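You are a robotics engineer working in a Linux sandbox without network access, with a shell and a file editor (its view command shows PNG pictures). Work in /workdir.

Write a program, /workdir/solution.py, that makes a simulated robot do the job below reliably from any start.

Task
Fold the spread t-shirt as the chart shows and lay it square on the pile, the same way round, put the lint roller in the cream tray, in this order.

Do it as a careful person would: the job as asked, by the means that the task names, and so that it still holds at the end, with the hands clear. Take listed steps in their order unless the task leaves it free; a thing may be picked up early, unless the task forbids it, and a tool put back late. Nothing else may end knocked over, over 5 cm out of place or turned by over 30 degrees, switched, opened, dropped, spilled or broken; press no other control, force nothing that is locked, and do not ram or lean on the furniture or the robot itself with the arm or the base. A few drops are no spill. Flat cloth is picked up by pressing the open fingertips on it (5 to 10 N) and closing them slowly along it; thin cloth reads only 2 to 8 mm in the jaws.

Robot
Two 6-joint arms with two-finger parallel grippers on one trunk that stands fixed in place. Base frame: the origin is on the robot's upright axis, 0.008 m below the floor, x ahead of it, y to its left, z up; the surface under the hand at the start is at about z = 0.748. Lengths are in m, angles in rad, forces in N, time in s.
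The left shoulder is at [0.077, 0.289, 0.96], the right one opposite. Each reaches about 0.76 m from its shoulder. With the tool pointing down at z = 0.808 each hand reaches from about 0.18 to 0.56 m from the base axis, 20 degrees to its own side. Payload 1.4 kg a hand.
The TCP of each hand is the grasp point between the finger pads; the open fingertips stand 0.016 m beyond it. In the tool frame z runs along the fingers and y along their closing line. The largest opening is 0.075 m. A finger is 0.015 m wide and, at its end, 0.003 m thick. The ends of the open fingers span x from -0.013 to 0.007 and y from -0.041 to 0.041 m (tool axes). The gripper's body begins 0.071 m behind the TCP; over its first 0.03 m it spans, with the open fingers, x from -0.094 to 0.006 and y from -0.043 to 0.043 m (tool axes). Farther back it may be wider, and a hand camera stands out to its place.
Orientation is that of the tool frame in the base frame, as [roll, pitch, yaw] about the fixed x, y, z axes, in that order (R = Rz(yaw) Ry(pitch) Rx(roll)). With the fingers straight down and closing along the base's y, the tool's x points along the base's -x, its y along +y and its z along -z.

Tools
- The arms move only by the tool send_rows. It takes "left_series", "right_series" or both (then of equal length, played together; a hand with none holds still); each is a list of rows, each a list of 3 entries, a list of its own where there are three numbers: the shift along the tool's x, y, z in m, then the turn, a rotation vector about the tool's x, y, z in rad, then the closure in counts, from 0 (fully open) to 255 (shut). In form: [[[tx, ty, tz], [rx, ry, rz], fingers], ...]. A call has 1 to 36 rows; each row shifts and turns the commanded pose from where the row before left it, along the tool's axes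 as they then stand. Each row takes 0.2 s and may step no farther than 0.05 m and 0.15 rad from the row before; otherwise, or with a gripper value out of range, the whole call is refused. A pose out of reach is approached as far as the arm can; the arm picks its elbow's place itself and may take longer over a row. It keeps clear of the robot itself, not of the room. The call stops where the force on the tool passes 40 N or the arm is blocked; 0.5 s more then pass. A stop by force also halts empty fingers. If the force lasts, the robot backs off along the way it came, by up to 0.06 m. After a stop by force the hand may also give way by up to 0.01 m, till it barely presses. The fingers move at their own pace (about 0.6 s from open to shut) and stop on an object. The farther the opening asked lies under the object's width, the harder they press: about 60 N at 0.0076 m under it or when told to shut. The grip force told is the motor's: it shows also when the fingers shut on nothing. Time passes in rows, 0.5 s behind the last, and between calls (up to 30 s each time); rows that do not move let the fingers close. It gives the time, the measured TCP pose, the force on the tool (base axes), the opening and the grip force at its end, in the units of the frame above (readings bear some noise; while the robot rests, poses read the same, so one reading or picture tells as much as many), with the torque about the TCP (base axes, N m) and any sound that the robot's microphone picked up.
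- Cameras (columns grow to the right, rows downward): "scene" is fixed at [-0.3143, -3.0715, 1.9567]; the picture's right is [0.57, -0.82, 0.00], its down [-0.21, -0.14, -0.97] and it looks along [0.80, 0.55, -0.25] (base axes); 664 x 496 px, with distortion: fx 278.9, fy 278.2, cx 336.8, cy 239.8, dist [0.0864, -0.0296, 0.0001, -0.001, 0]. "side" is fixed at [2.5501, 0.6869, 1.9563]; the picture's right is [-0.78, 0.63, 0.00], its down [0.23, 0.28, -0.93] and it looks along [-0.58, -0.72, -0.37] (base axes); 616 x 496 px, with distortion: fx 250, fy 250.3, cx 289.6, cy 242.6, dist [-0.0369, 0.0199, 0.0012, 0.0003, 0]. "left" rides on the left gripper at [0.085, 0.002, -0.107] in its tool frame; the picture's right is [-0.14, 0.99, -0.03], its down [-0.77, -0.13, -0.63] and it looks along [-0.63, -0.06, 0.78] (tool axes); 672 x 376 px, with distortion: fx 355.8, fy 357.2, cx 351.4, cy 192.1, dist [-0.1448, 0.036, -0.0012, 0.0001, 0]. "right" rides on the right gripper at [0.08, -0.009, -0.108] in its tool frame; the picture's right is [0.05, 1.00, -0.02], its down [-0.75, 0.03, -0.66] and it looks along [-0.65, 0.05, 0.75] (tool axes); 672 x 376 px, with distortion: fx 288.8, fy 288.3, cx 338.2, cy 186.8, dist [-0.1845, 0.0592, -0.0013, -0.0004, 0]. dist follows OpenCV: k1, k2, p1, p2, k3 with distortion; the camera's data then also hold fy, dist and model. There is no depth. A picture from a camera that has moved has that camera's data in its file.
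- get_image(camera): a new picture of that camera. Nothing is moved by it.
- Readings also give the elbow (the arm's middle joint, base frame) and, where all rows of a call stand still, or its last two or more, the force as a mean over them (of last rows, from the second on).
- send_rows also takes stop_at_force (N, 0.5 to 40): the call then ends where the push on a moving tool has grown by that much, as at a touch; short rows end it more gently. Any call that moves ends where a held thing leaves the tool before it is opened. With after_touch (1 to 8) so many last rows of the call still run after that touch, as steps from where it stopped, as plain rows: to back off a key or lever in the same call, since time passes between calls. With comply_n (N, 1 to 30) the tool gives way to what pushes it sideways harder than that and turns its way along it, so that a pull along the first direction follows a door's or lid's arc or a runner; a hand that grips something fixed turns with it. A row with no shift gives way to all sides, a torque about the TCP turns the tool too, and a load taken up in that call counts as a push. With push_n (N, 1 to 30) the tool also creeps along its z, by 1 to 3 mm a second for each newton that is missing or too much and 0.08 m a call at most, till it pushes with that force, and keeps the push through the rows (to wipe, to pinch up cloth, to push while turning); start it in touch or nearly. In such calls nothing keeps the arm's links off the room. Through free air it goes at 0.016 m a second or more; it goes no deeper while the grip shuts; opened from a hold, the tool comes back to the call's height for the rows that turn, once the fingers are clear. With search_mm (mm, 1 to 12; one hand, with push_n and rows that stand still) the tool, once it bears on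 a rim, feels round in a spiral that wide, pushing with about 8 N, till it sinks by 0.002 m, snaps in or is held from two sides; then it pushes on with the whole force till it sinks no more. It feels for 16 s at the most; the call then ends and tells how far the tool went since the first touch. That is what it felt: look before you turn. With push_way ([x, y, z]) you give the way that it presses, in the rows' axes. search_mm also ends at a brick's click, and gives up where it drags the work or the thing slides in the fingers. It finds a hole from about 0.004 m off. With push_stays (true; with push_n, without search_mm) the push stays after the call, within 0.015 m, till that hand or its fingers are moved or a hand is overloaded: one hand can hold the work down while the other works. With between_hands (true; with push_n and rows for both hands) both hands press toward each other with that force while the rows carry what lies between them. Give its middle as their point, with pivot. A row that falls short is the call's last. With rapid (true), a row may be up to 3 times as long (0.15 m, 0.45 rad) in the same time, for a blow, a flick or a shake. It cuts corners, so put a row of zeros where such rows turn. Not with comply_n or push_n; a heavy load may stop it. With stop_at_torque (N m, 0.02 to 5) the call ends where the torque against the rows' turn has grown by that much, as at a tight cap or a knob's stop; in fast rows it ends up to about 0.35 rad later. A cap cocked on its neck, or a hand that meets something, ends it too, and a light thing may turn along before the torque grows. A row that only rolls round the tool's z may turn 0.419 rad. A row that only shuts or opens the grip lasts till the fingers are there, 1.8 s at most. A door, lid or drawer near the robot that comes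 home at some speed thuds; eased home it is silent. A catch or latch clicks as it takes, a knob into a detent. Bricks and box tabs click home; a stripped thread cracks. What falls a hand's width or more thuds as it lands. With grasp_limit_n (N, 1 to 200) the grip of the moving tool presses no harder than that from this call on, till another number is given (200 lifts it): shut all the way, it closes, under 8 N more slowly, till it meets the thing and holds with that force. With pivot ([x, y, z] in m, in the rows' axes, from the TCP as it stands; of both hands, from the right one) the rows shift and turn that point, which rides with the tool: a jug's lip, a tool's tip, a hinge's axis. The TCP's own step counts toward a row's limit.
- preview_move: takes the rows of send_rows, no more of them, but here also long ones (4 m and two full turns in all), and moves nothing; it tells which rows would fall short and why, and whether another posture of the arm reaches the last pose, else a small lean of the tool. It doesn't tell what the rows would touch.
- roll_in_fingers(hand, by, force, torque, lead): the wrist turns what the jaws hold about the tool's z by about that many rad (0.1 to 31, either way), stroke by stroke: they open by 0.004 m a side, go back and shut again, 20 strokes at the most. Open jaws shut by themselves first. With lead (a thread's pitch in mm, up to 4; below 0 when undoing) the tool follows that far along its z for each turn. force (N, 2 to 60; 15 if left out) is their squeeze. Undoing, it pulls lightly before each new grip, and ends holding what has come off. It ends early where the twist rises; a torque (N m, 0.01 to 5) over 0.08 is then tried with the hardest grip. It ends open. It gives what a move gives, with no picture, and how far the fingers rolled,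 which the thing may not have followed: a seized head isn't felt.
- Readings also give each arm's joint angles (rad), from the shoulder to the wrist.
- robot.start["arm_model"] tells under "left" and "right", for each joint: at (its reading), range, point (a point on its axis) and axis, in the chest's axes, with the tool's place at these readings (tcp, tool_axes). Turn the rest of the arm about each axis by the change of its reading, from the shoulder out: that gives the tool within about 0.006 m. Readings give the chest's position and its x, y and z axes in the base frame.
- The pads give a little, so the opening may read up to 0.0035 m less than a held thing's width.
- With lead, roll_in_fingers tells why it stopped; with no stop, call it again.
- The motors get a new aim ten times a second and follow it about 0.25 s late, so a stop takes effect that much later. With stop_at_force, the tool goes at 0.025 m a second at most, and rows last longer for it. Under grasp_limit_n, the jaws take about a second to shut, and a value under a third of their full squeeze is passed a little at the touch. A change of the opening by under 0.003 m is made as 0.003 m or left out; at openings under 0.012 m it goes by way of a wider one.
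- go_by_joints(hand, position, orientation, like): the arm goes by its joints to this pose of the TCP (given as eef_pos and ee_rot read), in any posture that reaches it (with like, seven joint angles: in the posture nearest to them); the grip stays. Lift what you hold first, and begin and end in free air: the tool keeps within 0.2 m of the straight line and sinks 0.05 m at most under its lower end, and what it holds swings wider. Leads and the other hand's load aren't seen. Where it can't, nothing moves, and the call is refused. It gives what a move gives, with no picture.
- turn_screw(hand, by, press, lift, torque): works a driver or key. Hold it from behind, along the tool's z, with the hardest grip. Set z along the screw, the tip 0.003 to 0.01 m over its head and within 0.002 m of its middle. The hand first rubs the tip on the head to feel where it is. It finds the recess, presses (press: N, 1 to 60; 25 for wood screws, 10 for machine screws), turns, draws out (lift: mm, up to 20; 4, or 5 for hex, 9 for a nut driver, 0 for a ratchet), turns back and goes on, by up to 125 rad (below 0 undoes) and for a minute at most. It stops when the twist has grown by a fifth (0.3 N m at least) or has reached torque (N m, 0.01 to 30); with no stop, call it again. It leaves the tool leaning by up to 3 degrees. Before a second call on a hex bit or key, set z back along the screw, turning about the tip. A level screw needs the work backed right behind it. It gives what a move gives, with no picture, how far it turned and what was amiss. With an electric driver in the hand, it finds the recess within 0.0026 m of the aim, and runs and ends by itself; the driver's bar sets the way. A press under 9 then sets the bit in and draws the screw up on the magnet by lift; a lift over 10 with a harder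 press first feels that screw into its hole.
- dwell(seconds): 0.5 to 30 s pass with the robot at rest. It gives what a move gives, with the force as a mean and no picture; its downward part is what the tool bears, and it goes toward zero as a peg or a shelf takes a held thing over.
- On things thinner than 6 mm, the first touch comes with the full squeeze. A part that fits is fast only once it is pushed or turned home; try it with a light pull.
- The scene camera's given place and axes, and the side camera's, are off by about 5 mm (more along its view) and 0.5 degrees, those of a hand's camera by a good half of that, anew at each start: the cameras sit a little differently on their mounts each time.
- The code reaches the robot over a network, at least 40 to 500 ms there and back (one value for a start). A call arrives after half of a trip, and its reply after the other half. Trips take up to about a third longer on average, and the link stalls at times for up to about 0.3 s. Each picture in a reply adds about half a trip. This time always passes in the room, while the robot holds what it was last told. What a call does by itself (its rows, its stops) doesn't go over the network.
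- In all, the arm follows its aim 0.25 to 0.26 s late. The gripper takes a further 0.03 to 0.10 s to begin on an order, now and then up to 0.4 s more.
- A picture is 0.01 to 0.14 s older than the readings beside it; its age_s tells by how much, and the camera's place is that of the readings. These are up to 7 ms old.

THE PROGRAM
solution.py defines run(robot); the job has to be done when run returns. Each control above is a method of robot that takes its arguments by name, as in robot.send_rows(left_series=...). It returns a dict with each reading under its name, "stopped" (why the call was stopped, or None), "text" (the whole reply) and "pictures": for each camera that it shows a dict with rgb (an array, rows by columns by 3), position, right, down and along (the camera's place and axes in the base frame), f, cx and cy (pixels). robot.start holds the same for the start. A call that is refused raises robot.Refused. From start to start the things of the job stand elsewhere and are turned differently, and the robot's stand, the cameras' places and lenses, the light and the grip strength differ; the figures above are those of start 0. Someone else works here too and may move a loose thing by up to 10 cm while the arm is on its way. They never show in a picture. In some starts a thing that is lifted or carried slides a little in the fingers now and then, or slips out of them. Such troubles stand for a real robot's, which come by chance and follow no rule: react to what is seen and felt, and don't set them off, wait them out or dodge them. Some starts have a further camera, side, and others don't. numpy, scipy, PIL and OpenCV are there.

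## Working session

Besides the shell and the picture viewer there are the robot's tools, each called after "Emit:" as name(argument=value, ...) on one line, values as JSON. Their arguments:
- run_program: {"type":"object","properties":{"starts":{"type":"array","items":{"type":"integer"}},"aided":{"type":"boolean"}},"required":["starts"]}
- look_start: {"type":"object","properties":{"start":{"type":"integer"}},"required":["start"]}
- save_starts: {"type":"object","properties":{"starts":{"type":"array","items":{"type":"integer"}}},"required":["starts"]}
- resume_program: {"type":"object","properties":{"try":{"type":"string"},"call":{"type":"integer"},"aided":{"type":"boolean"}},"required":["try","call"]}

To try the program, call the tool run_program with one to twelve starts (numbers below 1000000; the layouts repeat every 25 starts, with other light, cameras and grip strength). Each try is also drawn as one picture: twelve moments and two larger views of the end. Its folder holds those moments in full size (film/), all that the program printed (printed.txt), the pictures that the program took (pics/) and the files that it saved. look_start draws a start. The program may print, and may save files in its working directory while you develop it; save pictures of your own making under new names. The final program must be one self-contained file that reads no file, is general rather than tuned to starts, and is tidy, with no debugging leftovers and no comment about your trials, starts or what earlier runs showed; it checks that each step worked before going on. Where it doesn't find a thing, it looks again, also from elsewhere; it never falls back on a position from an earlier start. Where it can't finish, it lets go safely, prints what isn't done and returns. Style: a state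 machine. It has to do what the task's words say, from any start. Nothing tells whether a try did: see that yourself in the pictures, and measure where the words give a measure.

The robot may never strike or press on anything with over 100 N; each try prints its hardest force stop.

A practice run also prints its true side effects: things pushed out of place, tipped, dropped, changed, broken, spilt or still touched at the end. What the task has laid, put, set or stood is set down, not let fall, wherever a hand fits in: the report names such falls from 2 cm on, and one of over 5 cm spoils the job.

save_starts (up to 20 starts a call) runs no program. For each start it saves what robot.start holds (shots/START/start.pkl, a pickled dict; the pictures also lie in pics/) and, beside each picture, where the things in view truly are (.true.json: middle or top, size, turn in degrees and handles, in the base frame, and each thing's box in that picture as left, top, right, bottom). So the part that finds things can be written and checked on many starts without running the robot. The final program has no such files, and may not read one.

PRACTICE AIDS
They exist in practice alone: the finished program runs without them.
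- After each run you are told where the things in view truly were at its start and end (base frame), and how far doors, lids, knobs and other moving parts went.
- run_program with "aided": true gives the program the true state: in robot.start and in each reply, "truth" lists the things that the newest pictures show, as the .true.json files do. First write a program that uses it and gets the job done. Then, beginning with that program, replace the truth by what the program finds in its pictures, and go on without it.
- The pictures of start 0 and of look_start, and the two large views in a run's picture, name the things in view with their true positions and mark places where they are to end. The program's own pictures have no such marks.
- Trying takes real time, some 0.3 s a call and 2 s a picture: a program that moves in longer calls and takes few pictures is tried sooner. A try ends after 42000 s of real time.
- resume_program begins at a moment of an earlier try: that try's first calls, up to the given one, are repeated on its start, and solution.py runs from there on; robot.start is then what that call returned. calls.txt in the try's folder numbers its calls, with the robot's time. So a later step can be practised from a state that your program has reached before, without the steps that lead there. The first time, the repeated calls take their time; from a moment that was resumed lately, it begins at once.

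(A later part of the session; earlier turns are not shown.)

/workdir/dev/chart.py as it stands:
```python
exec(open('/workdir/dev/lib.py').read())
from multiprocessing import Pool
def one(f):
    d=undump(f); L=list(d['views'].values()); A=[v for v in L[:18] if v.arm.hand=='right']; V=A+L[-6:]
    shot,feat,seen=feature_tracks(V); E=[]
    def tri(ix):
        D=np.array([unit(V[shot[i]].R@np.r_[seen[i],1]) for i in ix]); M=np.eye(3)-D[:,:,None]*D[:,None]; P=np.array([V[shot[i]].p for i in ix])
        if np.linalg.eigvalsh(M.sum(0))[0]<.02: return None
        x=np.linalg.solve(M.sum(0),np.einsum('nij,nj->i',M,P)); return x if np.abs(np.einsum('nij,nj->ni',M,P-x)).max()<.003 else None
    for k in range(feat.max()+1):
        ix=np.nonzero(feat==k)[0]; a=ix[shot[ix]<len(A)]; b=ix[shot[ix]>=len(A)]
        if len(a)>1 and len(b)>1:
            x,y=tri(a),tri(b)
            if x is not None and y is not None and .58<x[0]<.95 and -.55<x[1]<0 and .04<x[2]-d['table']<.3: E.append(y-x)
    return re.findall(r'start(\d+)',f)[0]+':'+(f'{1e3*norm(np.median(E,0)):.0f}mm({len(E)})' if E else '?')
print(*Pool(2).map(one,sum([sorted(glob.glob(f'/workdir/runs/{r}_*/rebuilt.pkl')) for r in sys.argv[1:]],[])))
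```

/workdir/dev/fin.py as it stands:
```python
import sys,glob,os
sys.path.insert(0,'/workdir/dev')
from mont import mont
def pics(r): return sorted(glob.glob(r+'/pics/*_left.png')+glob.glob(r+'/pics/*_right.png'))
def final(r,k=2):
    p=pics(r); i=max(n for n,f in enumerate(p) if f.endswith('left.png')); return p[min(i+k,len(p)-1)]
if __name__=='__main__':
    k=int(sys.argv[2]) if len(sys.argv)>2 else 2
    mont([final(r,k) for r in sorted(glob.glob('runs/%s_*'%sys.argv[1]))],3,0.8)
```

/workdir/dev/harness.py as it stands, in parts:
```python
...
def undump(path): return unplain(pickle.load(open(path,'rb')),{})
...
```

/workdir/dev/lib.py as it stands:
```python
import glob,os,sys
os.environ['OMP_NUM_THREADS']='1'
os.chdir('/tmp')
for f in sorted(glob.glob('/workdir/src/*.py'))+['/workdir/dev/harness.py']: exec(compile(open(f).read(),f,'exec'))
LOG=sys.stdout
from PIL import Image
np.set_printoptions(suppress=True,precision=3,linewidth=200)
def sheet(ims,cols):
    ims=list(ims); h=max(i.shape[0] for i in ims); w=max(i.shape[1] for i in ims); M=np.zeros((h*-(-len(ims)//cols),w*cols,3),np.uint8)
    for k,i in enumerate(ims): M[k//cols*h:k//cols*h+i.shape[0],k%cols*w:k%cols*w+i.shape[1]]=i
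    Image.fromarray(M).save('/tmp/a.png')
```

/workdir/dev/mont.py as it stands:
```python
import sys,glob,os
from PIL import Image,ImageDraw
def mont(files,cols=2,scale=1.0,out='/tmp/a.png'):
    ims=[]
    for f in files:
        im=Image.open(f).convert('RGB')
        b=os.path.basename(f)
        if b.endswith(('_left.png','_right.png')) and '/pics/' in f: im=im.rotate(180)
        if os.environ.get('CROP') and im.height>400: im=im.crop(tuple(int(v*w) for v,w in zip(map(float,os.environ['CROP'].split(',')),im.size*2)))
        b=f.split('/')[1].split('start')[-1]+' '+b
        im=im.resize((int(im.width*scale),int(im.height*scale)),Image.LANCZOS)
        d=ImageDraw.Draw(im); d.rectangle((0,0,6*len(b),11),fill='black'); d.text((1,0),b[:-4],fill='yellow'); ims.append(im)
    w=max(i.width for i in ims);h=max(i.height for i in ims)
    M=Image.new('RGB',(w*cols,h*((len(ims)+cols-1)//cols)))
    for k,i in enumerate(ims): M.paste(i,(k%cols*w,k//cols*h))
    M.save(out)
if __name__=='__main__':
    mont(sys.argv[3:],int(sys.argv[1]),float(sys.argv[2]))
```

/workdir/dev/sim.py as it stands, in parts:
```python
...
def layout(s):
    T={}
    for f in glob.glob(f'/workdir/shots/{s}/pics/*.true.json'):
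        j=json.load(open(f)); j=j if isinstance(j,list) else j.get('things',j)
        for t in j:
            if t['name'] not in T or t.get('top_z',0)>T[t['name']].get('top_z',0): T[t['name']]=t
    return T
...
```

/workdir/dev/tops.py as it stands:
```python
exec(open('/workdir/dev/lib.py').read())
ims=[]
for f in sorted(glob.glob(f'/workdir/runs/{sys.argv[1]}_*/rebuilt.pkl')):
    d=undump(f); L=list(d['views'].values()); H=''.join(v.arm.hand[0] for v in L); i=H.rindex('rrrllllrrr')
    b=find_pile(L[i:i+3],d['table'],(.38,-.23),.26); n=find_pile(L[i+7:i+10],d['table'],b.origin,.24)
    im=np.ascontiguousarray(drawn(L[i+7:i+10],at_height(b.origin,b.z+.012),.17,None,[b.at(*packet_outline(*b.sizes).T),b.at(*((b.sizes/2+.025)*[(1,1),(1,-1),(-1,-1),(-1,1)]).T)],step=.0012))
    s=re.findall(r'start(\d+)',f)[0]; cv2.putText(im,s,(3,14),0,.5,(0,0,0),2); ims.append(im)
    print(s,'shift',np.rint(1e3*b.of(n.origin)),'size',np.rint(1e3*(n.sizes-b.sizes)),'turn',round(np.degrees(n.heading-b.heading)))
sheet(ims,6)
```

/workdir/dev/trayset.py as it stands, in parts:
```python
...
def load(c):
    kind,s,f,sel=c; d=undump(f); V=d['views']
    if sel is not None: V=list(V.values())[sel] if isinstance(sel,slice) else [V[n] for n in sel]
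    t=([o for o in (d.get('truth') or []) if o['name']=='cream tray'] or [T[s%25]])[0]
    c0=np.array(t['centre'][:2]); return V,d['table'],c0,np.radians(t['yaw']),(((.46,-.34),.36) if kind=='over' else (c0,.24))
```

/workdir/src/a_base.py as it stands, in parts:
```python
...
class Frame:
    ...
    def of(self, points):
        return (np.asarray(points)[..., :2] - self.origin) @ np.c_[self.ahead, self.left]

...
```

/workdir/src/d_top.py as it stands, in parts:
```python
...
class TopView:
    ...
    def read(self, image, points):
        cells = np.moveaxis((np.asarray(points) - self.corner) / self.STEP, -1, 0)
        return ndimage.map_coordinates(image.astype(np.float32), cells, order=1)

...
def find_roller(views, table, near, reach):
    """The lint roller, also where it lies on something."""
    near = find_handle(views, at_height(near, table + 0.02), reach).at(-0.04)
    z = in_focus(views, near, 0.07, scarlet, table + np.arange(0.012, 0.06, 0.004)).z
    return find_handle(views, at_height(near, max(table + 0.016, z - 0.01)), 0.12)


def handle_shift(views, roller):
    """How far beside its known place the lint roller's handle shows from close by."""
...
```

Emit:
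run_program(starts=[260,261,262,264,265,267,269,272,274,276,277,278])

```text
start 260: the program ran to its end; ended at 376 s after 267 calls; force stops 0; side effects: none; picture: runs/056_start260/film.png
truly, at the start (base frame, m): teal t-shirt middle [0.538, 0.272, 0.745], its own corners (two of the hem, then the upper outer ends) [[0.287, 0.409, 0.744], [0.328, 0.079, 0.745], [0.682, 0.036, 0.745], [0.62, 0.537, 0.745]], the middle of its top edge [0.739, 0.297, 0.744], 100% lying open; lint roller middle [0.358, -0.396, 0.761], turned -115.0 degrees; tee tray top [0.603, -0.259, 0.746], turned -71.0 degrees; folded teal t-shirt middle [0.394, -0.17, 0.792]; folded teal t-shirt middle [0.388, -0.169, 0.772]; folded teal t-shirt middle [0.394, -0.175, 0.752]; cream tray middle [0.603, -0.259, 0.757], turned -71.0 degrees
truly, at the end (base frame, m): teal t-shirt middle [0.382, -0.173, 0.808], its own corners (two of the hem, then the upper outer ends) [[0.469, -0.108, 0.798], [0.473, -0.231, 0.803], [0.444, -0.131, 0.813], [0.4, -0.222, 0.807]], the middle of its top edge [0.503, -0.187, 0.804], 28% lying open; lint roller middle [0.602, -0.254, 0.765], turned 17.0 degrees; tee tray top [0.603, -0.259, 0.746], turned -71.0 degrees; folded teal t-shirt middle [0.393, -0.17, 0.788]; folded teal t-shirt middle [0.388, -0.169, 0.77]; folded teal t-shirt middle [0.394, -0.175, 0.752]; cream tray middle [0.603, -0.259, 0.757], turned -71.0 degrees
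The shirt lies on the pile, within 13 mm of its edges.
The lint roller lies in the tray.

start 261: the program ran to its end; ended at 450 s after 296 calls; force stops 0; side effects: none; picture: runs/056_start261/film.png
truly, at the start (base frame, m): teal t-shirt middle [0.549, 0.207, 0.735], its own corners (two of the hem, then the upper outer ends) [[0.292, 0.331, 0.734], [0.35, 0.003, 0.735], [0.706, -0.022, 0.735], [0.618, 0.475, 0.735]], the middle of its top edge [0.749, 0.242, 0.734], 100% lying open; lint roller middle [0.394, -0.411, 0.753], turned -90.0 degrees; tee tray top [0.614, -0.345, 0.736], turned -101.0 degrees; folded teal t-shirt middle [0.448, -0.208, 0.782]; folded teal t-shirt middle [0.442, -0.206, 0.762]; folded teal t-shirt middle [0.447, -0.213, 0.742]; cream tray middle [0.614, -0.345, 0.747], turned -101.0 degrees
truly, at the end (base frame, m): teal t-shirt middle [0.436, -0.204, 0.798], its own corners (two of the hem, then the upper outer ends) [[0.522, -0.176, 0.801], [0.53, -0.263, 0.793], [0.495, -0.168, 0.807], [0.479, -0.236, 0.795]], the middle of its top edge [0.552, -0.226, 0.794], 30% lying open; lint roller middle [0.615, -0.341, 0.757], turned -11.0 degrees; tee tray top [0.614, -0.345, 0.736], turned -101.0 degrees; folded teal t-shirt middle [0.447, -0.207, 0.778]; folded teal t-shirt middle [0.442, -0.206, 0.76]; folded teal t-shirt middle [0.447, -0.213, 0.742]; cream tray middle [0.614, -0.345, 0.747], turned -101.0 degrees
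The shirt lies on the pile, within 10 mm of its edges.
take_roller: the right hand hasn't got a proper hold
The lint roller lies in the tray.

start 262: the program ran to its end; ended at 336 s after 266 calls; force stops 0; side effects: none; picture: runs/056_start262/film.png
truly, at the start (base frame, m): teal t-shirt middle [0.527, 0.153, 0.746], its own corners (two of the hem, then the upper outer ends) [[0.279, 0.296, 0.746], [0.313, -0.036, 0.746], [0.666, -0.086, 0.747], [0.615, 0.416, 0.747]], the middle of its top edge [0.728, 0.174, 0.745], 100% lying open; lint roller middle [0.442, -0.466, 0.764], turned -83.0 degrees; tee tray top [0.608, -0.383, 0.748], turned -83.0 degrees; folded teal t-shirt middle [0.409, -0.207, 0.794]; folded teal t-shirt middle [0.404, -0.208, 0.773]; folded teal t-shirt middle [0.411, -0.212, 0.754]; small fig jam jar middle [0.431, -0.785, 0.773], turned -28.0 degrees; small pepper jelly jar middle [0.314, -0.851, 0.773], turned -114.0 degrees
truly, at the end (base frame, m): teal t-shirt middle [0.395, -0.209, 0.808], its own corners (two of the hem, then the upper outer ends) [[0.468, -0.159, 0.802], [0.469, -0.229, 0.808], [0.452, -0.153, 0.812], [0.445, -0.247, 0.813]], the middle of its top edge [0.509, -0.179, 0.805], 28% lying open; lint roller middle [0.602, -0.376, 0.768], turned 5.0 degrees; tee tray top [0.608, -0.383, 0.748], turned -83.0 degrees; folded teal t-shirt middle [0.408, -0.206, 0.789]; folded teal t-shirt middle [0.403, -0.207, 0.771]; folded teal t-shirt middle [0.411, -0.211, 0.753]; cream tray middle [0.608, -0.383, 0.758], turned -83.0 degrees
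The shirt lies on the pile, within 8 mm of its edges.
The lint roller lies in the tray.

start 264: the program ran to its end; ended at 349 s after 269 calls; force stops 0; side effects: none; picture: runs/056_start264/film.png
truly, at the start (base frame, m): teal t-shirt middle [0.532, 0.113, 0.749], its own corners (two of the hem, then the upper outer ends) [[0.286, 0.257, 0.748], [0.317, -0.074, 0.749], [0.67, -0.127, 0.749], [0.623, 0.375, 0.75]], the middle of its top edge [0.734, 0.132, 0.748], 100% lying open; lint roller middle [0.315, -0.514, 0.765], turned -108.0 degrees; tee tray top [0.531, -0.429, 0.751], turned -101.0 degrees; folded teal t-shirt middle [0.327, -0.335, 0.796]; folded teal t-shirt middle [0.321, -0.333, 0.776]; folded teal t-shirt middle [0.326, -0.34, 0.756]; cream tray middle [0.531, -0.429, 0.763], turned -101.0 degrees
truly, at the end (base frame, m): teal t-shirt middle [0.328, -0.335, 0.809], its own corners (two of the hem, then the upper outer ends) [[0.416, -0.338, 0.808], [0.402, -0.372, 0.802], [0.396, -0.3, 0.812], [0.371, -0.36, 0.801]], the middle of its top edge [0.448, -0.352, 0.803], 27% lying open; lint roller middle [0.528, -0.429, 0.77], turned -12.0 degrees; tee tray top [0.531, -0.429, 0.751], turned -101.0 degrees; folded teal t-shirt middle [0.326, -0.334, 0.79]; folded teal t-shirt middle [0.321, -0.333, 0.772]; folded teal t-shirt middle [0.326, -0.34, 0.755]; cream tray middle [0.531, -0.429, 0.763], turned -101.0 degrees; folding chart middle [0.715, -0.384, 0.879], turned -98.0 degrees
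The shirt lies on the pile, within 15 mm of its edges.
The lint roller lies in the tray.

start 265: the program ran to its end; ended at 418 s after 266 calls; force stops 0; side effects: none; picture: runs/056_start265/film.png
truly, at the start (base frame, m): teal t-shirt middle [0.474, 0.208, 0.747], its own corners (two of the hem, then the upper outer ends) [[0.238, 0.369, 0.746], [0.247, 0.036, 0.747], [0.595, -0.041, 0.747], [0.582, 0.464, 0.747]], the middle of its top edge [0.676, 0.214, 0.746], 100% lying open; lint roller middle [0.334, -0.424, 0.766], turned -77.0 degrees; tee tray top [0.517, -0.263, 0.748], turned -87.0 degrees; folded teal t-shirt middle [0.313, -0.245, 0.794]; folded teal t-shirt middle [0.308, -0.245, 0.774]; folded teal t-shirt middle [0.314, -0.25, 0.754]; cream tray middle [0.517, -0.263, 0.758], turned -87.0 degrees
truly, at the end (base frame, m): teal t-shirt middle [0.305, -0.239, 0.807], its own corners (two of the hem, then the upper outer ends) [[0.376, -0.207, 0.803], [0.372, -0.268, 0.804], [0.369, -0.195, 0.81], [0.336, -0.277, 0.807]], the middle of its top edge [0.425, -0.227, 0.806], 29% lying open; lint roller middle [0.516, -0.261, 0.769], turned 2.0 degrees; tee tray top [0.517, -0.263, 0.748], turned -87.0 degrees; folded teal t-shirt middle [0.312, -0.244, 0.788]; folded teal t-shirt middle [0.307, -0.244, 0.77]; folded teal t-shirt middle [0.314, -0.25, 0.753]; cream tray middle [0.517, -0.263, 0.758], turned -87.0 degrees; folding chart middle [0.725, -0.288, 0.877], turned -85.0 degrees
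The shirt lies on the pile, within 12 mm of its edges.
The lint roller lies in the tray.

start 267: the program ran to its end; ended at 433 s after 266 calls; force stops 0; side effects: none; picture: runs/056_start267/film.png
truly, at the start (base frame, m): teal t-shirt middle [0.567, 0.195, 0.743], its own corners (two of the hem, then the upper outer ends) [[0.312, 0.322, 0.743], [0.365, -0.007, 0.743], [0.721, -0.036, 0.744], [0.64, 0.462, 0.744]], the middle of its top edge [0.767, 0.227, 0.743], 100% lying open; lint roller middle [0.461, -0.47, 0.76], turned -80.0 degrees; tee tray top [0.643, -0.339, 0.745], turned -84.0 degrees; folded teal t-shirt middle [0.438, -0.182, 0.791]; folded teal t-shirt middle [0.432, -0.182, 0.77]; folded teal t-shirt middle [0.439, -0.187, 0.751]
truly, at the end (base frame, m): teal t-shirt middle [0.433, -0.184, 0.805], its own corners (two of the hem, then the upper outer ends) [[0.511, -0.137, 0.801], [0.515, -0.208, 0.801], [0.5, -0.14, 0.808], [0.483, -0.207, 0.804]], the middle of its top edge [0.553, -0.174, 0.802], 30% lying open; lint roller middle [0.639, -0.337, 0.764], turned 5.0 degrees; tee tray top [0.643, -0.339, 0.745], turned -84.0 degrees; folded teal t-shirt middle [0.437, -0.182, 0.786]; folded teal t-shirt middle [0.432, -0.181, 0.768]; folded teal t-shirt middle [0.439, -0.187, 0.75]; cream tray middle [0.643, -0.339, 0.756], turned -84.0 degrees
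The shirt lies on the pile, within 13 mm of its edges.
The lint roller lies in the tray.

start 269: the program ran to its end; ended at 383 s after 266 calls; force stops 0; side effects: none; picture: runs/056_start269/film.png
truly, at the start (base frame, m): teal t-shirt middle [0.563, 0.21, 0.74], its own corners (two of the hem, then the upper outer ends) [[0.29, 0.295, 0.739], [0.396, -0.021, 0.74], [0.751, 0.007, 0.74], [0.591, 0.486, 0.74]], the middle of its top edge [0.755, 0.274, 0.739], 100% lying open; lint roller middle [0.403, -0.402, 0.757], turned -68.0 degrees; tee tray top [0.6, -0.289, 0.741], turned -104.0 degrees; folded teal t-shirt middle [0.395, -0.22, 0.787]; folded teal t-shirt middle [0.389, -0.22, 0.767]; folded teal t-shirt middle [0.396, -0.225, 0.747]; cream tray middle [0.6, -0.289, 0.753], turned -104.0 degrees
truly, at the end (base frame, m): teal t-shirt middle [0.377, -0.224, 0.804], its own corners (two of the hem, then the upper outer ends) [[0.421, -0.215, 0.808], [0.467, -0.233, 0.797], [0.428, -0.172, 0.811], [0.419, -0.278, 0.809]], the middle of its top edge [0.498, -0.236, 0.799], 26% lying open; lint roller middle [0.599, -0.287, 0.761], turned -13.0 degrees; tee tray top [0.6, -0.289, 0.741], turned -104.0 degrees; folded teal t-shirt middle [0.394, -0.22, 0.783]; folded teal t-shirt middle [0.389, -0.219, 0.765]; folded teal t-shirt middle [0.396, -0.225, 0.746]; cream tray middle [0.6, -0.289, 0.753], turned -104.0 degrees
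The shirt lies on the pile, within 9 mm of its edges.
The lint roller lies in the tray.

start 272: the program ran to its end; ended at 341 s after 266 calls; force stops 0; side effects: none; picture: runs/056_start272/film.png
truly, at the start (base frame, m): teal t-shirt middle [0.541, 0.242, 0.752], its own corners (two of the hem, then the upper outer ends) [[0.268, 0.324, 0.752], [0.376, 0.009, 0.752], [0.731, 0.041, 0.753], [0.567, 0.517, 0.753]], the middle of its top edge [0.733, 0.308, 0.751], 100% lying open; lint roller middle [0.406, -0.419, 0.769], turned -109.0 degrees; tee tray top [0.596, -0.268, 0.754], turned -83.0 degrees; folded teal t-shirt middle [0.402, -0.195, 0.8]; folded teal t-shirt middle [0.396, -0.196, 0.779]; folded teal t-shirt middle [0.403, -0.2, 0.76]; cream tray middle [0.596, -0.268, 0.765], turned -83.0 degrees
truly, at the end (base frame, m): teal t-shirt middle [0.375, -0.201, 0.816], its own corners (two of the hem, then the upper outer ends) [[0.426, -0.182, 0.815], [0.461, -0.192, 0.81], [0.433, -0.154, 0.821], [0.421, -0.235, 0.815]], the middle of its top edge [0.496, -0.18, 0.812], 29% lying open; lint roller middle [0.585, -0.264, 0.773], turned 7.0 degrees; tee tray top [0.596, -0.268, 0.754], turned -83.0 degrees; folded teal t-shirt middle [0.401, -0.195, 0.796]; folded teal t-shirt middle [0.395, -0.196, 0.778]; folded teal t-shirt middle [0.403, -0.2, 0.759]; cream tray middle [0.596, -0.268, 0.765], turned -83.0 degrees
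The shirt lies on the pile, within 20 mm of its edges.
The lint roller lies in the tray.

start 274: the program ran to its end; ended at 454 s after 266 calls; force stops 0; side effects: none; picture: runs/056_start274/film.png
truly, at the start (base frame, m): teal t-shirt middle [0.468, 0.172, 0.733], its own corners (two of the hem, then the upper outer ends) [[0.227, 0.323, 0.733], [0.247, -0.009, 0.733], [0.598, -0.073, 0.734], [0.567, 0.431, 0.734]], the middle of its top edge [0.67, 0.184, 0.732], 100% lying open; lint roller middle [0.343, -0.492, 0.751], turned -79.0 degrees; tee tray top [0.561, -0.39, 0.735], turned -99.0 degrees; folded teal t-shirt middle [0.371, -0.254, 0.78]; folded teal t-shirt middle [0.365, -0.255, 0.76]; folded teal t-shirt middle [0.373, -0.259, 0.741]; cream tray middle [0.561, -0.39, 0.746], turned -99.0 degrees; folding chart middle [0.747, -0.311, 0.863], turned -85.0 degrees
truly, at the end (base frame, m): teal t-shirt middle [0.357, -0.252, 0.795], its own corners (two of the hem, then the upper outer ends) [[0.406, -0.225, 0.793], [0.454, -0.261, 0.788], [0.412, -0.197, 0.801], [0.406, -0.29, 0.794]], the middle of its top edge [0.472, -0.227, 0.792], 28% lying open; lint roller middle [0.557, -0.386, 0.755], turned -9.0 degrees; tee tray top [0.561, -0.39, 0.735], turned -99.0 degrees; folded teal t-shirt middle [0.37, -0.254, 0.776]; folded teal t-shirt middle [0.365, -0.254, 0.758]; folded teal t-shirt middle [0.373, -0.259, 0.74]; cream tray middle [0.561, -0.39, 0.746], turned -99.0 degrees
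The shirt lies on the pile, within 8 mm of its edges.
The lint roller lies in the tray.

start 276: the program ran to its end; ended at 368 s after 296 calls; force stops 0; side effects: none; picture: runs/056_start276/film.png
truly, at the start (base frame, m): teal t-shirt middle [0.557, 0.176, 0.748], its own corners (two of the hem, then the upper outer ends) [[0.33, 0.348, 0.747], [0.322, 0.015, 0.748], [0.666, -0.078, 0.748], [0.673, 0.425, 0.747]], the middle of its top edge [0.76, 0.172, 0.747], 100% lying open; lint roller middle [0.457, -0.43, 0.764], turned -65.0 degrees; tee tray top [0.639, -0.344, 0.75], turned -94.0 degrees; folded teal t-shirt middle [0.457, -0.232, 0.795]; folded teal t-shirt middle [0.451, -0.231, 0.775]; folded teal t-shirt middle [0.457, -0.237, 0.755]; small pepper jelly jar middle [0.443, -0.763, 0.776], turned -121.0 degrees
truly, at the end (base frame, m): teal t-shirt middle [0.443, -0.229, 0.813], its own corners (two of the hem, then the upper outer ends) [[0.501, -0.19, 0.809], [0.51, -0.289, 0.812], [0.498, -0.191, 0.825], [0.492, -0.251, 0.814]], the middle of its top edge [0.566, -0.235, 0.807], 29% lying open; lint roller middle [0.632, -0.338, 0.768], turned -6.0 degrees; tee tray top [0.639, -0.344, 0.75], turned -94.0 degrees; folded teal t-shirt middle [0.455, -0.232, 0.792]; folded teal t-shirt middle [0.451, -0.231, 0.774]; folded teal t-shirt middle [0.457, -0.237, 0.755]; cream tray middle [0.639, -0.344, 0.76], turned -94.0 degrees
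The shirt lies on the pile, within 6 mm of its edges.
take_roller: the right hand hasn't got a proper hold
The lint roller lies in the tray.

start 277: the program ran to its end; ended at 450 s after 296 calls; force stops 0; side effects: none; picture: runs/056_start277/film.png
truly, at the start (base frame, m): teal t-shirt middle [0.601, 0.214, 0.746], its own corners (two of the hem, then the upper outer ends) [[0.385, 0.4, 0.746], [0.355, 0.069, 0.746], [0.692, -0.048, 0.747], [0.738, 0.455, 0.747]], the middle of its top edge [0.803, 0.195, 0.746], 100% lying open; lint roller middle [0.42, -0.466, 0.763], turned -54.0 degrees; tee tray top [0.62, -0.314, 0.748], turned -76.0 degrees; folded teal t-shirt middle [0.408, -0.232, 0.794]; folded teal t-shirt middle [0.402, -0.232, 0.773]; folded teal t-shirt middle [0.409, -0.237, 0.754]; cream tray middle [0.62, -0.314, 0.76], turned -76.0 degrees
truly, at the end (base frame, m): teal t-shirt middle [0.389, -0.24, 0.811], its own corners (two of the hem, then the upper outer ends) [[0.442, -0.228, 0.812], [0.489, -0.283, 0.803], [0.426, -0.173, 0.822], [0.461, -0.271, 0.808]], the middle of its top edge [0.512, -0.244, 0.806], 28% lying open; lint roller middle [0.608, -0.309, 0.767], turned -167.0 degrees; tee tray top [0.62, -0.314, 0.748], turned -76.0 degrees; folded teal t-shirt middle [0.407, -0.233, 0.791]; folded teal t-shirt middle [0.401, -0.233, 0.772]; folded teal t-shirt middle [0.409, -0.237, 0.753]; cream tray middle [0.62, -0.314, 0.76], turned -76.0 degrees
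The shirt lies on the pile, within 15 mm of its edges.
take_roller: the right hand hasn't got a proper hold
The lint roller lies in the tray.

start 278: the program ran to its end; ended at 357 s after 266 calls; force stops 0; side effects: none; picture: runs/056_start278/film.png
truly, at the start (base frame, m): teal t-shirt middle [0.598, 0.209, 0.738], its own corners (two of the hem, then the upper outer ends) [[0.381, 0.394, 0.738], [0.353, 0.063, 0.738], [0.691, -0.052, 0.738], [0.733, 0.451, 0.739]], the middle of its top edge [0.8, 0.192, 0.737], 100% lying open; lint roller middle [0.441, -0.471, 0.756], turned -119.0 degrees; tee tray top [0.592, -0.354, 0.74], turned -105.0 degrees; small pepper jelly jar middle [0.299, -0.769, 0.763], turned -158.0 degrees; folded teal t-shirt middle [0.395, -0.242, 0.785]; folded teal t-shirt middle [0.389, -0.242, 0.765]; folded teal t-shirt middle [0.396, -0.247, 0.746]; small fig jam jar middle [0.394, -0.791, 0.763], turned -56.0 degrees
truly, at the end (base frame, m): teal t-shirt middle [0.378, -0.249, 0.802], its own corners (two of the hem, then the upper outer ends) [[0.441, -0.206, 0.796], [0.463, -0.27, 0.795], [0.446, -0.214, 0.803], [0.44, -0.279, 0.801]], the middle of its top edge [0.501, -0.25, 0.797], 30% lying open; lint roller middle [0.59, -0.351, 0.76], turned -14.0 degrees; tee tray top [0.592, -0.354, 0.74], turned -105.0 degrees; folded teal t-shirt middle [0.394, -0.242, 0.782]; folded teal t-shirt middle [0.389, -0.241, 0.764]; folded teal t-shirt middle [0.396, -0.247, 0.745]; cream tray middle [0.592, -0.354, 0.752], turned -105.0 degrees
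The shirt lies on the pile, within 18 mm of its edges.
The lint roller lies in the tray.
```

Emit:
save_starts(starts=[260,261,262,264,265,267,269,272,274,276,277,278])

```text
shots/260: start.pkl, pics/000_scene.true.json, pics/000_right.true.json, pics/000_left.true.json, pics/000_side.true.json
shots/261: start.pkl, pics/000_scene.true.json, pics/000_right.true.json, pics/000_left.true.json, pics/000_side.true.json
shots/262: start.pkl, pics/000_scene.true.json, pics/000_right.true.json, pics/000_left.true.json, pics/000_side.true.json
shots/264: start.pkl, pics/000_scene.true.json, pics/000_right.true.json, pics/000_left.true.json, pics/000_side.true.json
shots/265: start.pkl, pics/000_scene.true.json, pics/000_right.true.json, pics/000_left.true.json, pics/000_side.true.json
shots/267: start.pkl, pics/000_scene.true.json, pics/000_right.true.json, pics/000_left.true.json, pics/000_side.true.json
shots/269: start.pkl, pics/000_scene.true.json, pics/000_right.true.json, pics/000_left.true.json, pics/000_side.true.json
shots/272: start.pkl, pics/000_scene.true.json, pics/000_right.true.json, pics/000_left.true.json, pics/000_side.true.json
shots/274: start.pkl, pics/000_scene.true.json, pics/000_right.true.json, pics/000_left.true.json, pics/000_side.true.json
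shots/276: start.pkl, pics/000_scene.true.json, pics/000_right.true.json, pics/000_left.true.json, pics/000_side.true.json
shots/277: start.pkl, pics/000_scene.true.json, pics/000_right.true.json, pics/000_left.true.json, pics/000_side.true.json
shots/278: start.pkl, pics/000_scene.true.json, pics/000_right.true.json, pics/000_left.true.json, pics/000_side.true.json
```

```bash
cd /workdir && python3 dev/rebuild.py /workdir/runs/056_start* >/dev/null && python3 dev/tops.py 056 && cp /tmp/a.png /tmp/tops056.png; python3 dev/chart.py 056; python3 dev/fin.py 056; cp /tmp/a.png /tmp/fin056.png; for s in 261 276 277; do echo == $s; grep -n "grasp_limit" runs/056_start$s/calls.txt | tail -2 | cut -c1-400; done; tail -5 runs/056_start261/calls.txt | cut -c1-300
```

```text
260 shift [-0. -8.] size [5. 5.] turn -2
261 shift [0. 0.] size [ 9. 17.] turn 1
262 shift [-3.  1.] size [4. 5.] turn -2
264 shift [ 6. -3.] size [10. -3.] turn 1
265 shift [5. 4.] size [11.  8.] turn -1
267 shift [ 6. -1.] size [13. 15.] turn 0
269 shift [-4. -5.] size [ 1. -2.] turn -2
272 shift [-13.  -4.] size [ 7. 10.] turn -2
274 shift [-2.  2.] size [10.  6.] turn 1
276 shift [-1. -0.] size [10.  9.] turn 0
277 shift [-5. -6.] size [15.  5.] turn -2
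278 shift [-4. -8.] size [15. 10.] turn -3
260:3mm(24) 261:5mm(63) 262:4mm(89) 264:2mm(40) 265:2mm(92) 267:5mm(49) 269:3mm(52) 272:2mm(23) 274:3mm(127) 276:9mm(62) 277:8mm(4) 278:3mm(45)
== 261
== 276
== 277
292 442.6 s preview_move
293 445.8 s send_rows
294 446.1 s get_image
295 446.8 s preview_move
296 449.6 s send_rows
```

View /tmp/tops056.png

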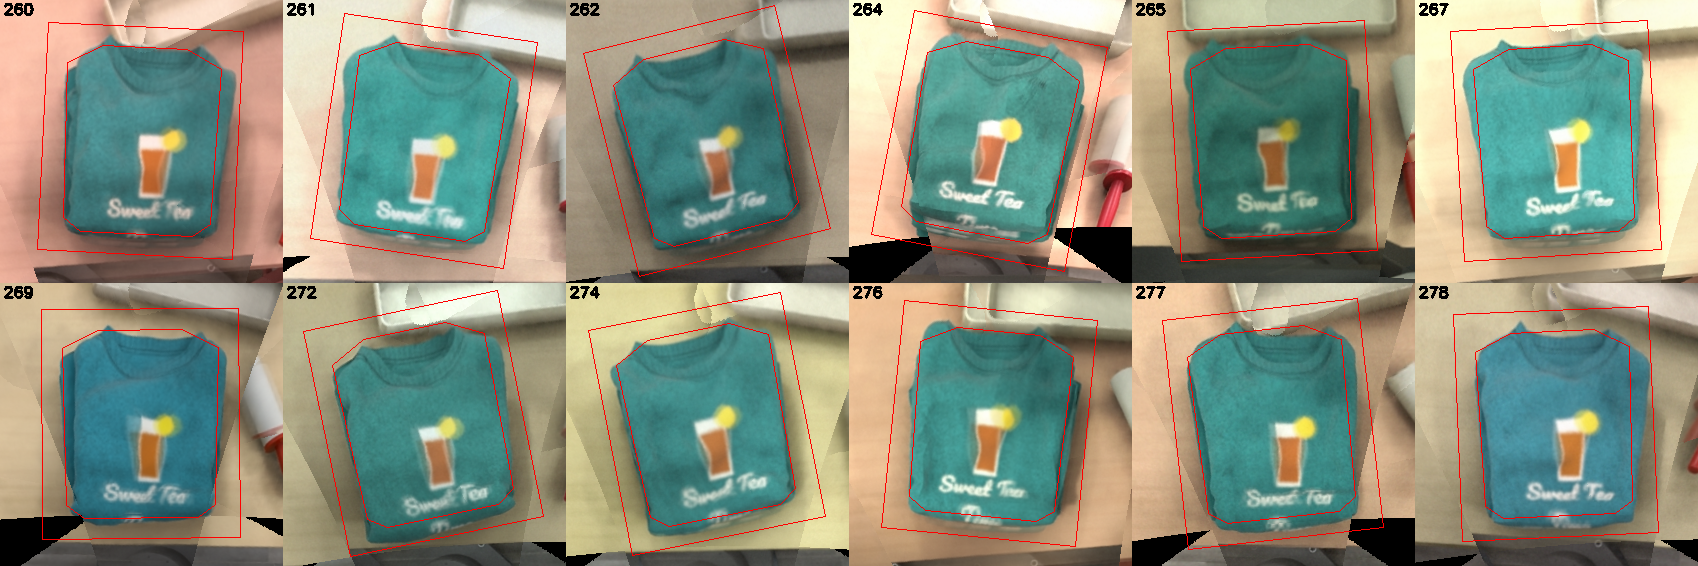

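View /tmp/fin056.png

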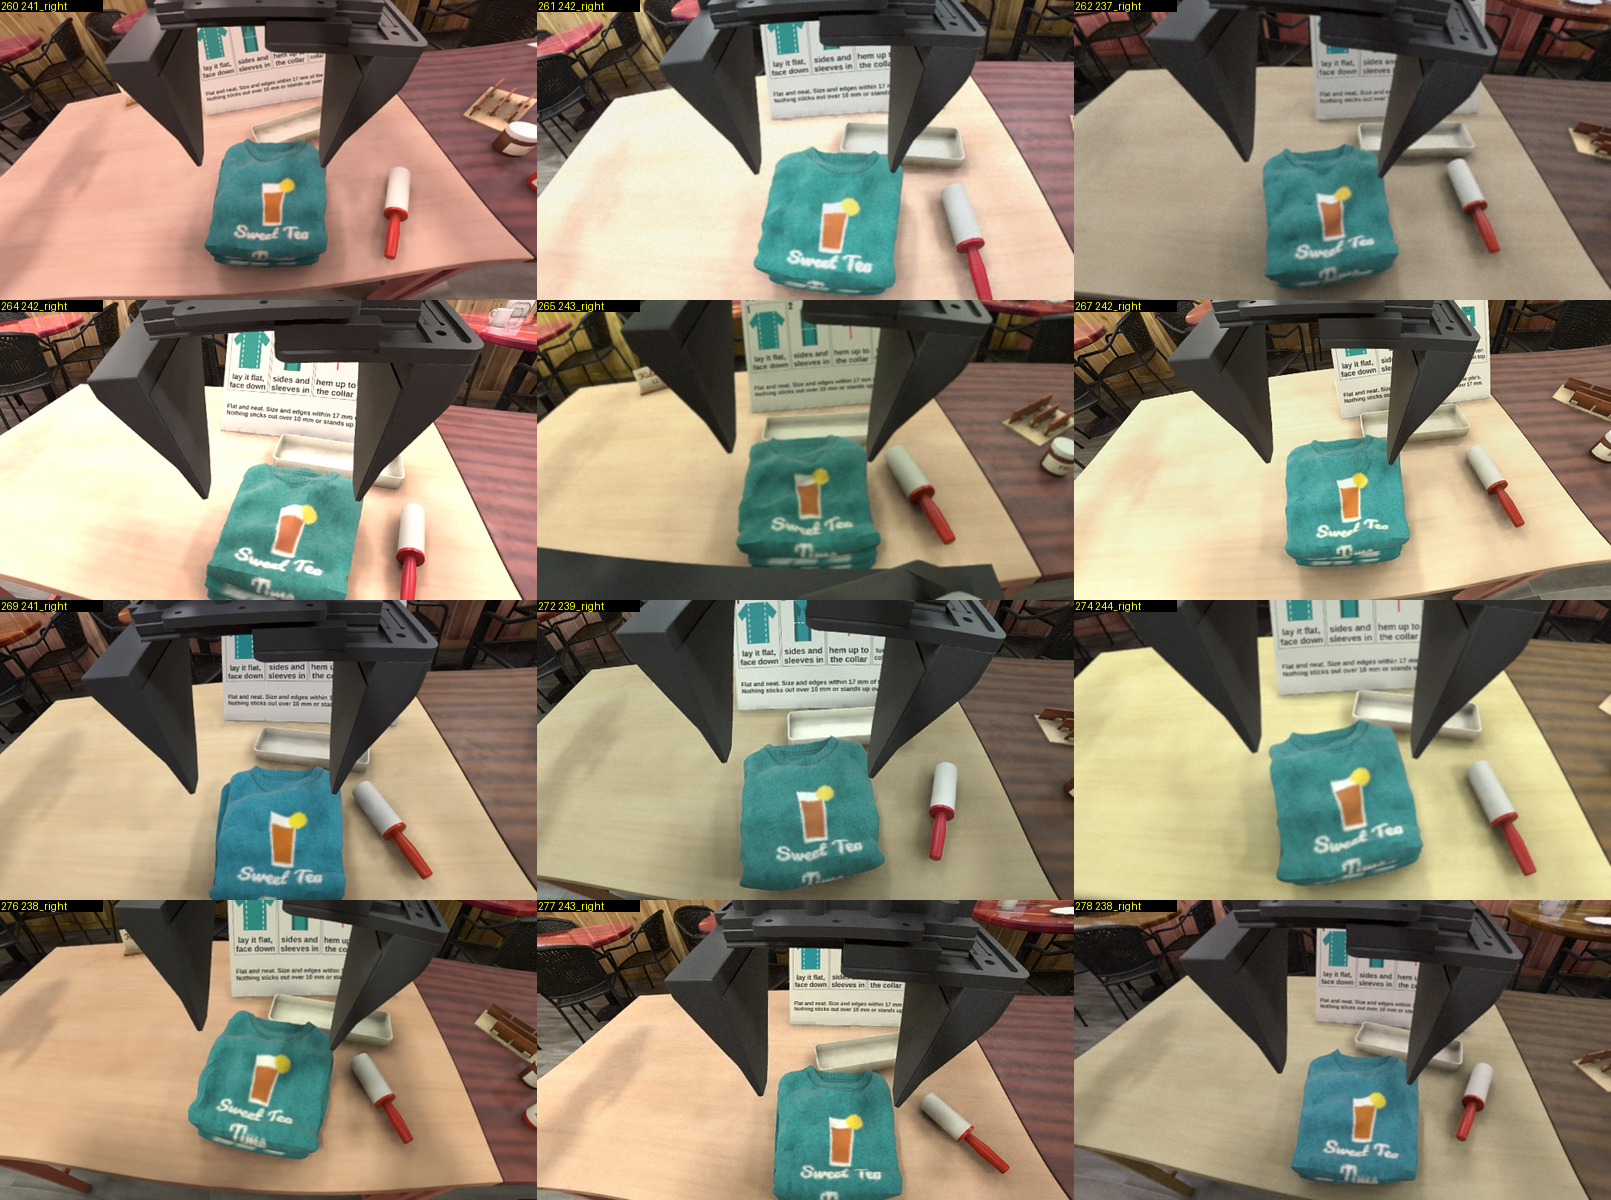

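```bash
cd /workdir && for s in 261 276 277; do echo == $s; ls runs/056_start$s/pics | grep png | tail -24 | tr '\n' ' '; echo; done; sed -n 222,245p runs/056_start261/calls.txt; cat dev/lib.py | head -60
```

```text
== 261
238_right.png 242_right.png 245_right.png 248_right.png 251_right.png 255_right.png 258_right.png 261_right.png 264_right.png 268_right.png 280_right.png 284_right.png 287_right.png 290_right.png 293_right.png 296_right.png 299_right.png 308_right.png 318_right.png 321_right.png 324_right.png 327_right.png 330_right.png 333_right.png 
== 276
235_right.png 238_right.png 241_right.png 244_right.png 247_right.png 251_right.png 254_right.png 257_right.png 260_right.png 263_right.png 276_right.png 279_right.png 282_right.png 286_right.png 289_right.png 292_right.png 295_right.png 304_right.png 313_right.png 316_right.png 319_right.png 322_right.png 326_right.png 329_right.png 
== 277
239_right.png 243_right.png 246_right.png 249_right.png 252_right.png 255_right.png 259_right.png 262_right.png 265_right.png 268_right.png 281_right.png 284_right.png 287_right.png 291_right.png 294_right.png 297_right.png 300_right.png 309_right.png 318_right.png 321_right.png 324_right.png 327_right.png 331_right.png 334_right.png 
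222 348.3 s send_rows
223 348.6 s get_image
224 349.1 s preview_move
225 352.7 s send_rows
226 353.0 s get_image
227 353.5 s preview_move
228 356.8 s send_rows
229 357.1 s get_image
230 357.8 s preview_move
231 361.2 s send_rows
232 361.5 s get_image
233 362.1 s preview_move
234 364.1 s send_rows
235 364.4 s preview_move
236 366.5 s send_rows
237 368.9 s send_rows
238 369.2 s preview_move
239 370.8 s send_rows
240 371.1 s preview_move
241 373.9 s send_rows
242 374.3 s preview_move
243 378.4 s send_rows
244 378.7 s get_image
245 379.1 s preview_move
import glob,os,sys
os.environ['OMP_NUM_THREADS']='1'
os.chdir('/tmp')
for f in sorted(glob.glob('/workdir/src/*.py'))+['/workdir/dev/harness.py']: exec(compile(open(f).read(),f,'exec'))
LOG=sys.stdout
from PIL import Image
np.set_printoptions(suppress=True,precision=3,linewidth=200)
def sheet(ims,cols):
    ims=list(ims); h=max(i.shape[0] for i in ims); w=max(i.shape[1] for i in ims); M=np.zeros((h*-(-len(ims)//cols),w*cols,3),np.uint8)
    for k,i in enumerate(ims): M[k//cols*h:k//cols*h+i.shape[0],k%cols*w:k%cols*w+i.shape[1]]=i
    Image.fromarray(M).save('/tmp/a.png')
```

```bash
cd /workdir && python3 dev/mont.py 4 0.62 runs/056_start261/pics/{261,268,293,299}_right.png runs/056_start276/pics/{257,263,289,295}_right.png runs/056_start277/pics/{262,268,294,300}_right.png && cp /tmp/a.png /tmp/grips.png; cat > /tmp/rol.py <<'E'
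exec(open('/workdir/dev/lib.py').read())
import json
for f in sorted(glob.glob('/workdir/runs/05[46]_*/rebuilt.pkl')):
    s=re.findall(r'start(\d+)',f)[0]
    d=undump(f); K=list(d['views']); L=list(d['views'].values()); H=''.join(v.arm.hand[0] for v in L); i=H.rindex('rrrllllrrr')+10
    T=None
    for g in glob.glob(f'/workdir/shots/{s}/pics/*.true.json'):
        J=json.load(open(g)); J=J if isinstance(J,list) else J.get('things',J)
        for t in J:
            if 'roller' in t['name'] and 'goal' not in t['name']: T=t
    out=f"{s} true {np.round(T['middle'],3)} table {d['table']:.3f}"
    for j in ([i] if len(L)-i<16 else [i,i+7]):
        try:
            r=find_roller(L[j+3:j+6],d['table'],T['middle'][:2],.24)
            sh=handle_shift([L[j+6]],r)
            out+=f" | found-true(along,left) {np.rint(-1e3*r.of(T['middle']))} dz {1e3*(r.z-T['middle'][2]):.0f} over table {1e3*(r.z-d['table']):.0f} head {np.degrees(r.heading):.0f} shift {1e3*(sh[:2]@r.left):.0f}"
        except Trouble as e: out+=f' | {e}'
    print(out)
E
python3 /tmp/rol.py
```

```text
Traceback (most recent call last):
  File "/tmp/rol.py", line 11, in <module>
    out=f"{s} true {np.round(T['middle'],3)} table {d['table']:.3f}"
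                             ~^^^^^^^^^^
KeyError: 'middle'
```

View /tmp/grips.png

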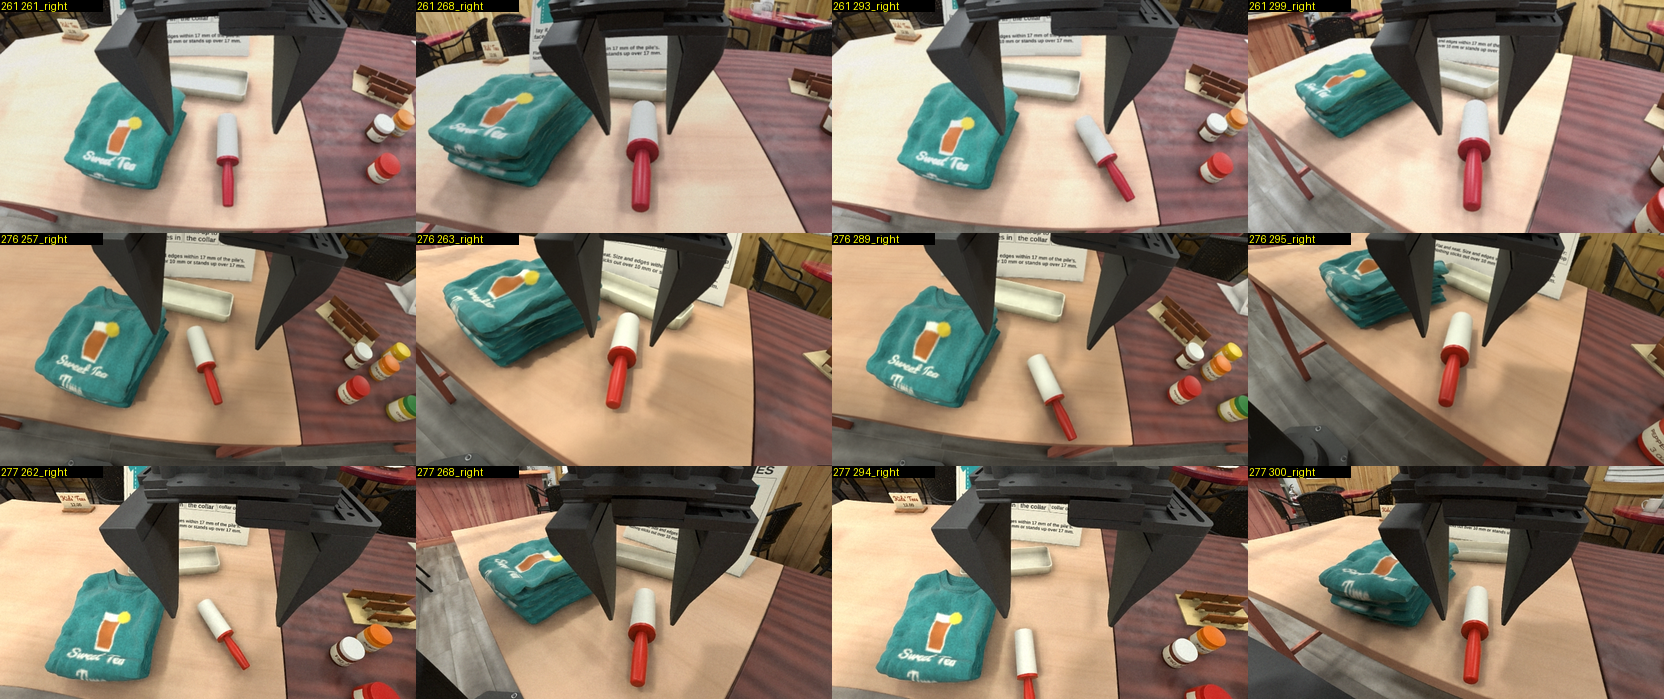

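```bash
cd /workdir && for s in 276 277; do sed -n 231,238p runs/056_start$s/calls.txt | tr '\n' ';'; echo; done; cmp solution.py old/solution_055.py && cat > solution.py <<'E'
def run(robot):
    s = robot.start
    print(s["t"], s["right_eef_pos"], s["right_opening"])
    robot.get_image(camera="right")
E
```

```text
231 299.6 s send_rows;232 299.7 s get_image;233 299.9 s preview_move;234 301.6 s send_rows;235 301.7 s preview_move;236 303.5 s send_rows;237 304.4 s send_rows;238 304.5 s preview_move;
231 365.6 s send_rows;232 365.8 s get_image;233 366.2 s preview_move;234 368.1 s send_rows;235 368.4 s preview_move;236 370.3 s send_rows;237 372.9 s send_rows;238 373.1 s preview_move;
```

Emit:
resume_program(try="056_start261", call=234)

```text
start 261: the program ran to its end; ended at 365 s after 1 calls; force stops 0; side effects: none; picture: runs/058_start261/film.png
truly, at the start (base frame, m): teal t-shirt middle [0.549, 0.207, 0.735], its own corners (two of the hem, then the upper outer ends) [[0.292, 0.331, 0.734], [0.35, 0.003, 0.735], [0.706, -0.022, 0.735], [0.618, 0.475, 0.735]], the middle of its top edge [0.749, 0.242, 0.734], 100% lying open; lint roller middle [0.394, -0.411, 0.753], turned -90.0 degrees; tee tray top [0.614, -0.345, 0.736], turned -101.0 degrees; folded teal t-shirt middle [0.448, -0.208, 0.782]; folded teal t-shirt middle [0.442, -0.206, 0.762]; folded teal t-shirt middle [0.447, -0.213, 0.742]; cream tray middle [0.614, -0.345, 0.747], turned -101.0 degrees
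truly, at the end (base frame, m): teal t-shirt middle [0.436, -0.204, 0.798], its own corners (two of the hem, then the upper outer ends) [[0.522, -0.176, 0.801], [0.53, -0.263, 0.793], [0.495, -0.168, 0.807], [0.479, -0.236, 0.795]], the middle of its top edge [0.552, -0.226, 0.794], 30% lying open; lint roller middle [0.394, -0.5, 0.753], turned -66.0 degrees; tee tray top [0.614, -0.345, 0.736], turned -101.0 degrees; folded teal t-shirt middle [0.447, -0.207, 0.778]; folded teal t-shirt middle [0.447, -0.213, 0.742]; folded teal t-shirt middle [0.442, -0.206, 0.76]; cream tray middle [0.614, -0.345, 0.747], turned -101.0 degrees; small pepper jelly jar middle [0.357, -0.732, 0.76], turned -87.0 degrees; small fig jam jar middle [0.455, -0.765, 0.76], turned -57.0 degrees; small peach jam jar middle [0.471, -0.838, 0.76], turned -120.0 degrees; small chow chow jar middle [0.311, -0.857, 0.76], turned -25.0 degrees
364.1 [0.3566, -0.4119, 0.7901] 0.0418
```

Emit:
resume_program(try="056_start276", call=234)

```text
start 276: the program ran to its end; ended at 302 s after 1 calls; force stops 0; side effects: none; picture: runs/059_start276/film.png
truly, at the start (base frame, m): teal t-shirt middle [0.557, 0.176, 0.748], its own corners (two of the hem, then the upper outer ends) [[0.33, 0.348, 0.747], [0.322, 0.015, 0.748], [0.666, -0.078, 0.748], [0.673, 0.425, 0.747]], the middle of its top edge [0.76, 0.172, 0.747], 100% lying open; lint roller middle [0.457, -0.43, 0.764], turned -65.0 degrees; tee tray top [0.639, -0.344, 0.75], turned -94.0 degrees; folded teal t-shirt middle [0.457, -0.232, 0.795]; folded teal t-shirt middle [0.451, -0.231, 0.775]; folded teal t-shirt middle [0.457, -0.237, 0.755]; small pepper jelly jar middle [0.443, -0.763, 0.776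], turned -121.0 degrees
truly, at the end (base frame, m): teal t-shirt middle [0.443, -0.229, 0.813], its own corners (two of the hem, then the upper outer ends) [[0.501, -0.19, 0.809], [0.51, -0.289, 0.812], [0.498, -0.191, 0.825], [0.492, -0.251, 0.814]], the middle of its top edge [0.566, -0.235, 0.807], 29% lying open; lint roller middle [0.395, -0.476, 0.764], turned -65.0 degrees; tee tray top [0.639, -0.344, 0.75], turned -94.0 degrees; folded teal t-shirt middle [0.457, -0.237, 0.755]; folded teal t-shirt middle [0.455, -0.232, 0.792]; folded teal t-shirt middle [0.451, -0.231, 0.774]; cream tray middle [0.639, -0.344, 0.76], turned -94.0 degrees; small pepper jelly jar middle [0.443, -0.763, 0.776], turned -121.0 degrees; small fig jam jar middle [0.542, -0.806, 0.776], turned -53.0 degrees; folding chart middle [0.829, -0.304, 0.878], turned -79.0 degrees; short divider middle [0.649, -0.806, 0.768], turned -136.0 degrees
301.6 [0.4271, -0.4485, 0.8015] 0.0418
```

Emit:
resume_program(try="056_start277", call=234)

```text
start 277: the program ran to its end; ended at 369 s after 1 calls; force stops 0; side effects: none; picture: runs/060_start277/film.png
truly, at the start (base frame, m): teal t-shirt middle [0.601, 0.214, 0.746], its own corners (two of the hem, then the upper outer ends) [[0.385, 0.4, 0.746], [0.355, 0.069, 0.746], [0.692, -0.048, 0.747], [0.738, 0.455, 0.747]], the middle of its top edge [0.803, 0.195, 0.746], 100% lying open; lint roller middle [0.42, -0.466, 0.763], turned -54.0 degrees; tee tray top [0.62, -0.314, 0.748], turned -76.0 degrees; folded teal t-shirt middle [0.408, -0.232, 0.794]; folded teal t-shirt middle [0.402, -0.232, 0.773]; folded teal t-shirt middle [0.409, -0.237, 0.754]; cream tray middle [0.62, -0.314, 0.76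], turned -76.0 degrees
truly, at the end (base frame, m): teal t-shirt middle [0.389, -0.24, 0.811], its own corners (two of the hem, then the upper outer ends) [[0.442, -0.228, 0.812], [0.489, -0.283, 0.803], [0.426, -0.173, 0.822], [0.461, -0.271, 0.808]], the middle of its top edge [0.512, -0.244, 0.806], 28% lying open; lint roller middle [0.334, -0.418, 0.763], turned 104.0 degrees; tee tray top [0.62, -0.314, 0.748], turned -76.0 degrees; small fig jam jar middle [0.397, -0.731, 0.771], turned -102.0 degrees; folded teal t-shirt middle [0.407, -0.233, 0.791]; folded teal t-shirt middle [0.409, -0.237, 0.753]; folded teal t-shirt middle [0.401, -0.233, 0.772]; small pepper jelly jar middle [0.31, -0.758, 0.771], turned -88.0 degrees; cream tray middle [0.62, -0.314, 0.76], turned -76.0 degrees; small peach jam jar middle [0.434, -0.811, 0.771], turned -98.0 degrees; small chow chow jar middle [0.313, -0.889, 0.771], turned -89.0 degrees; divider stand middle [0.533, -0.896, 0.752], turned -90.0 degrees
368.1 [0.3885, -0.4991, 0.8134] 0.0422
```

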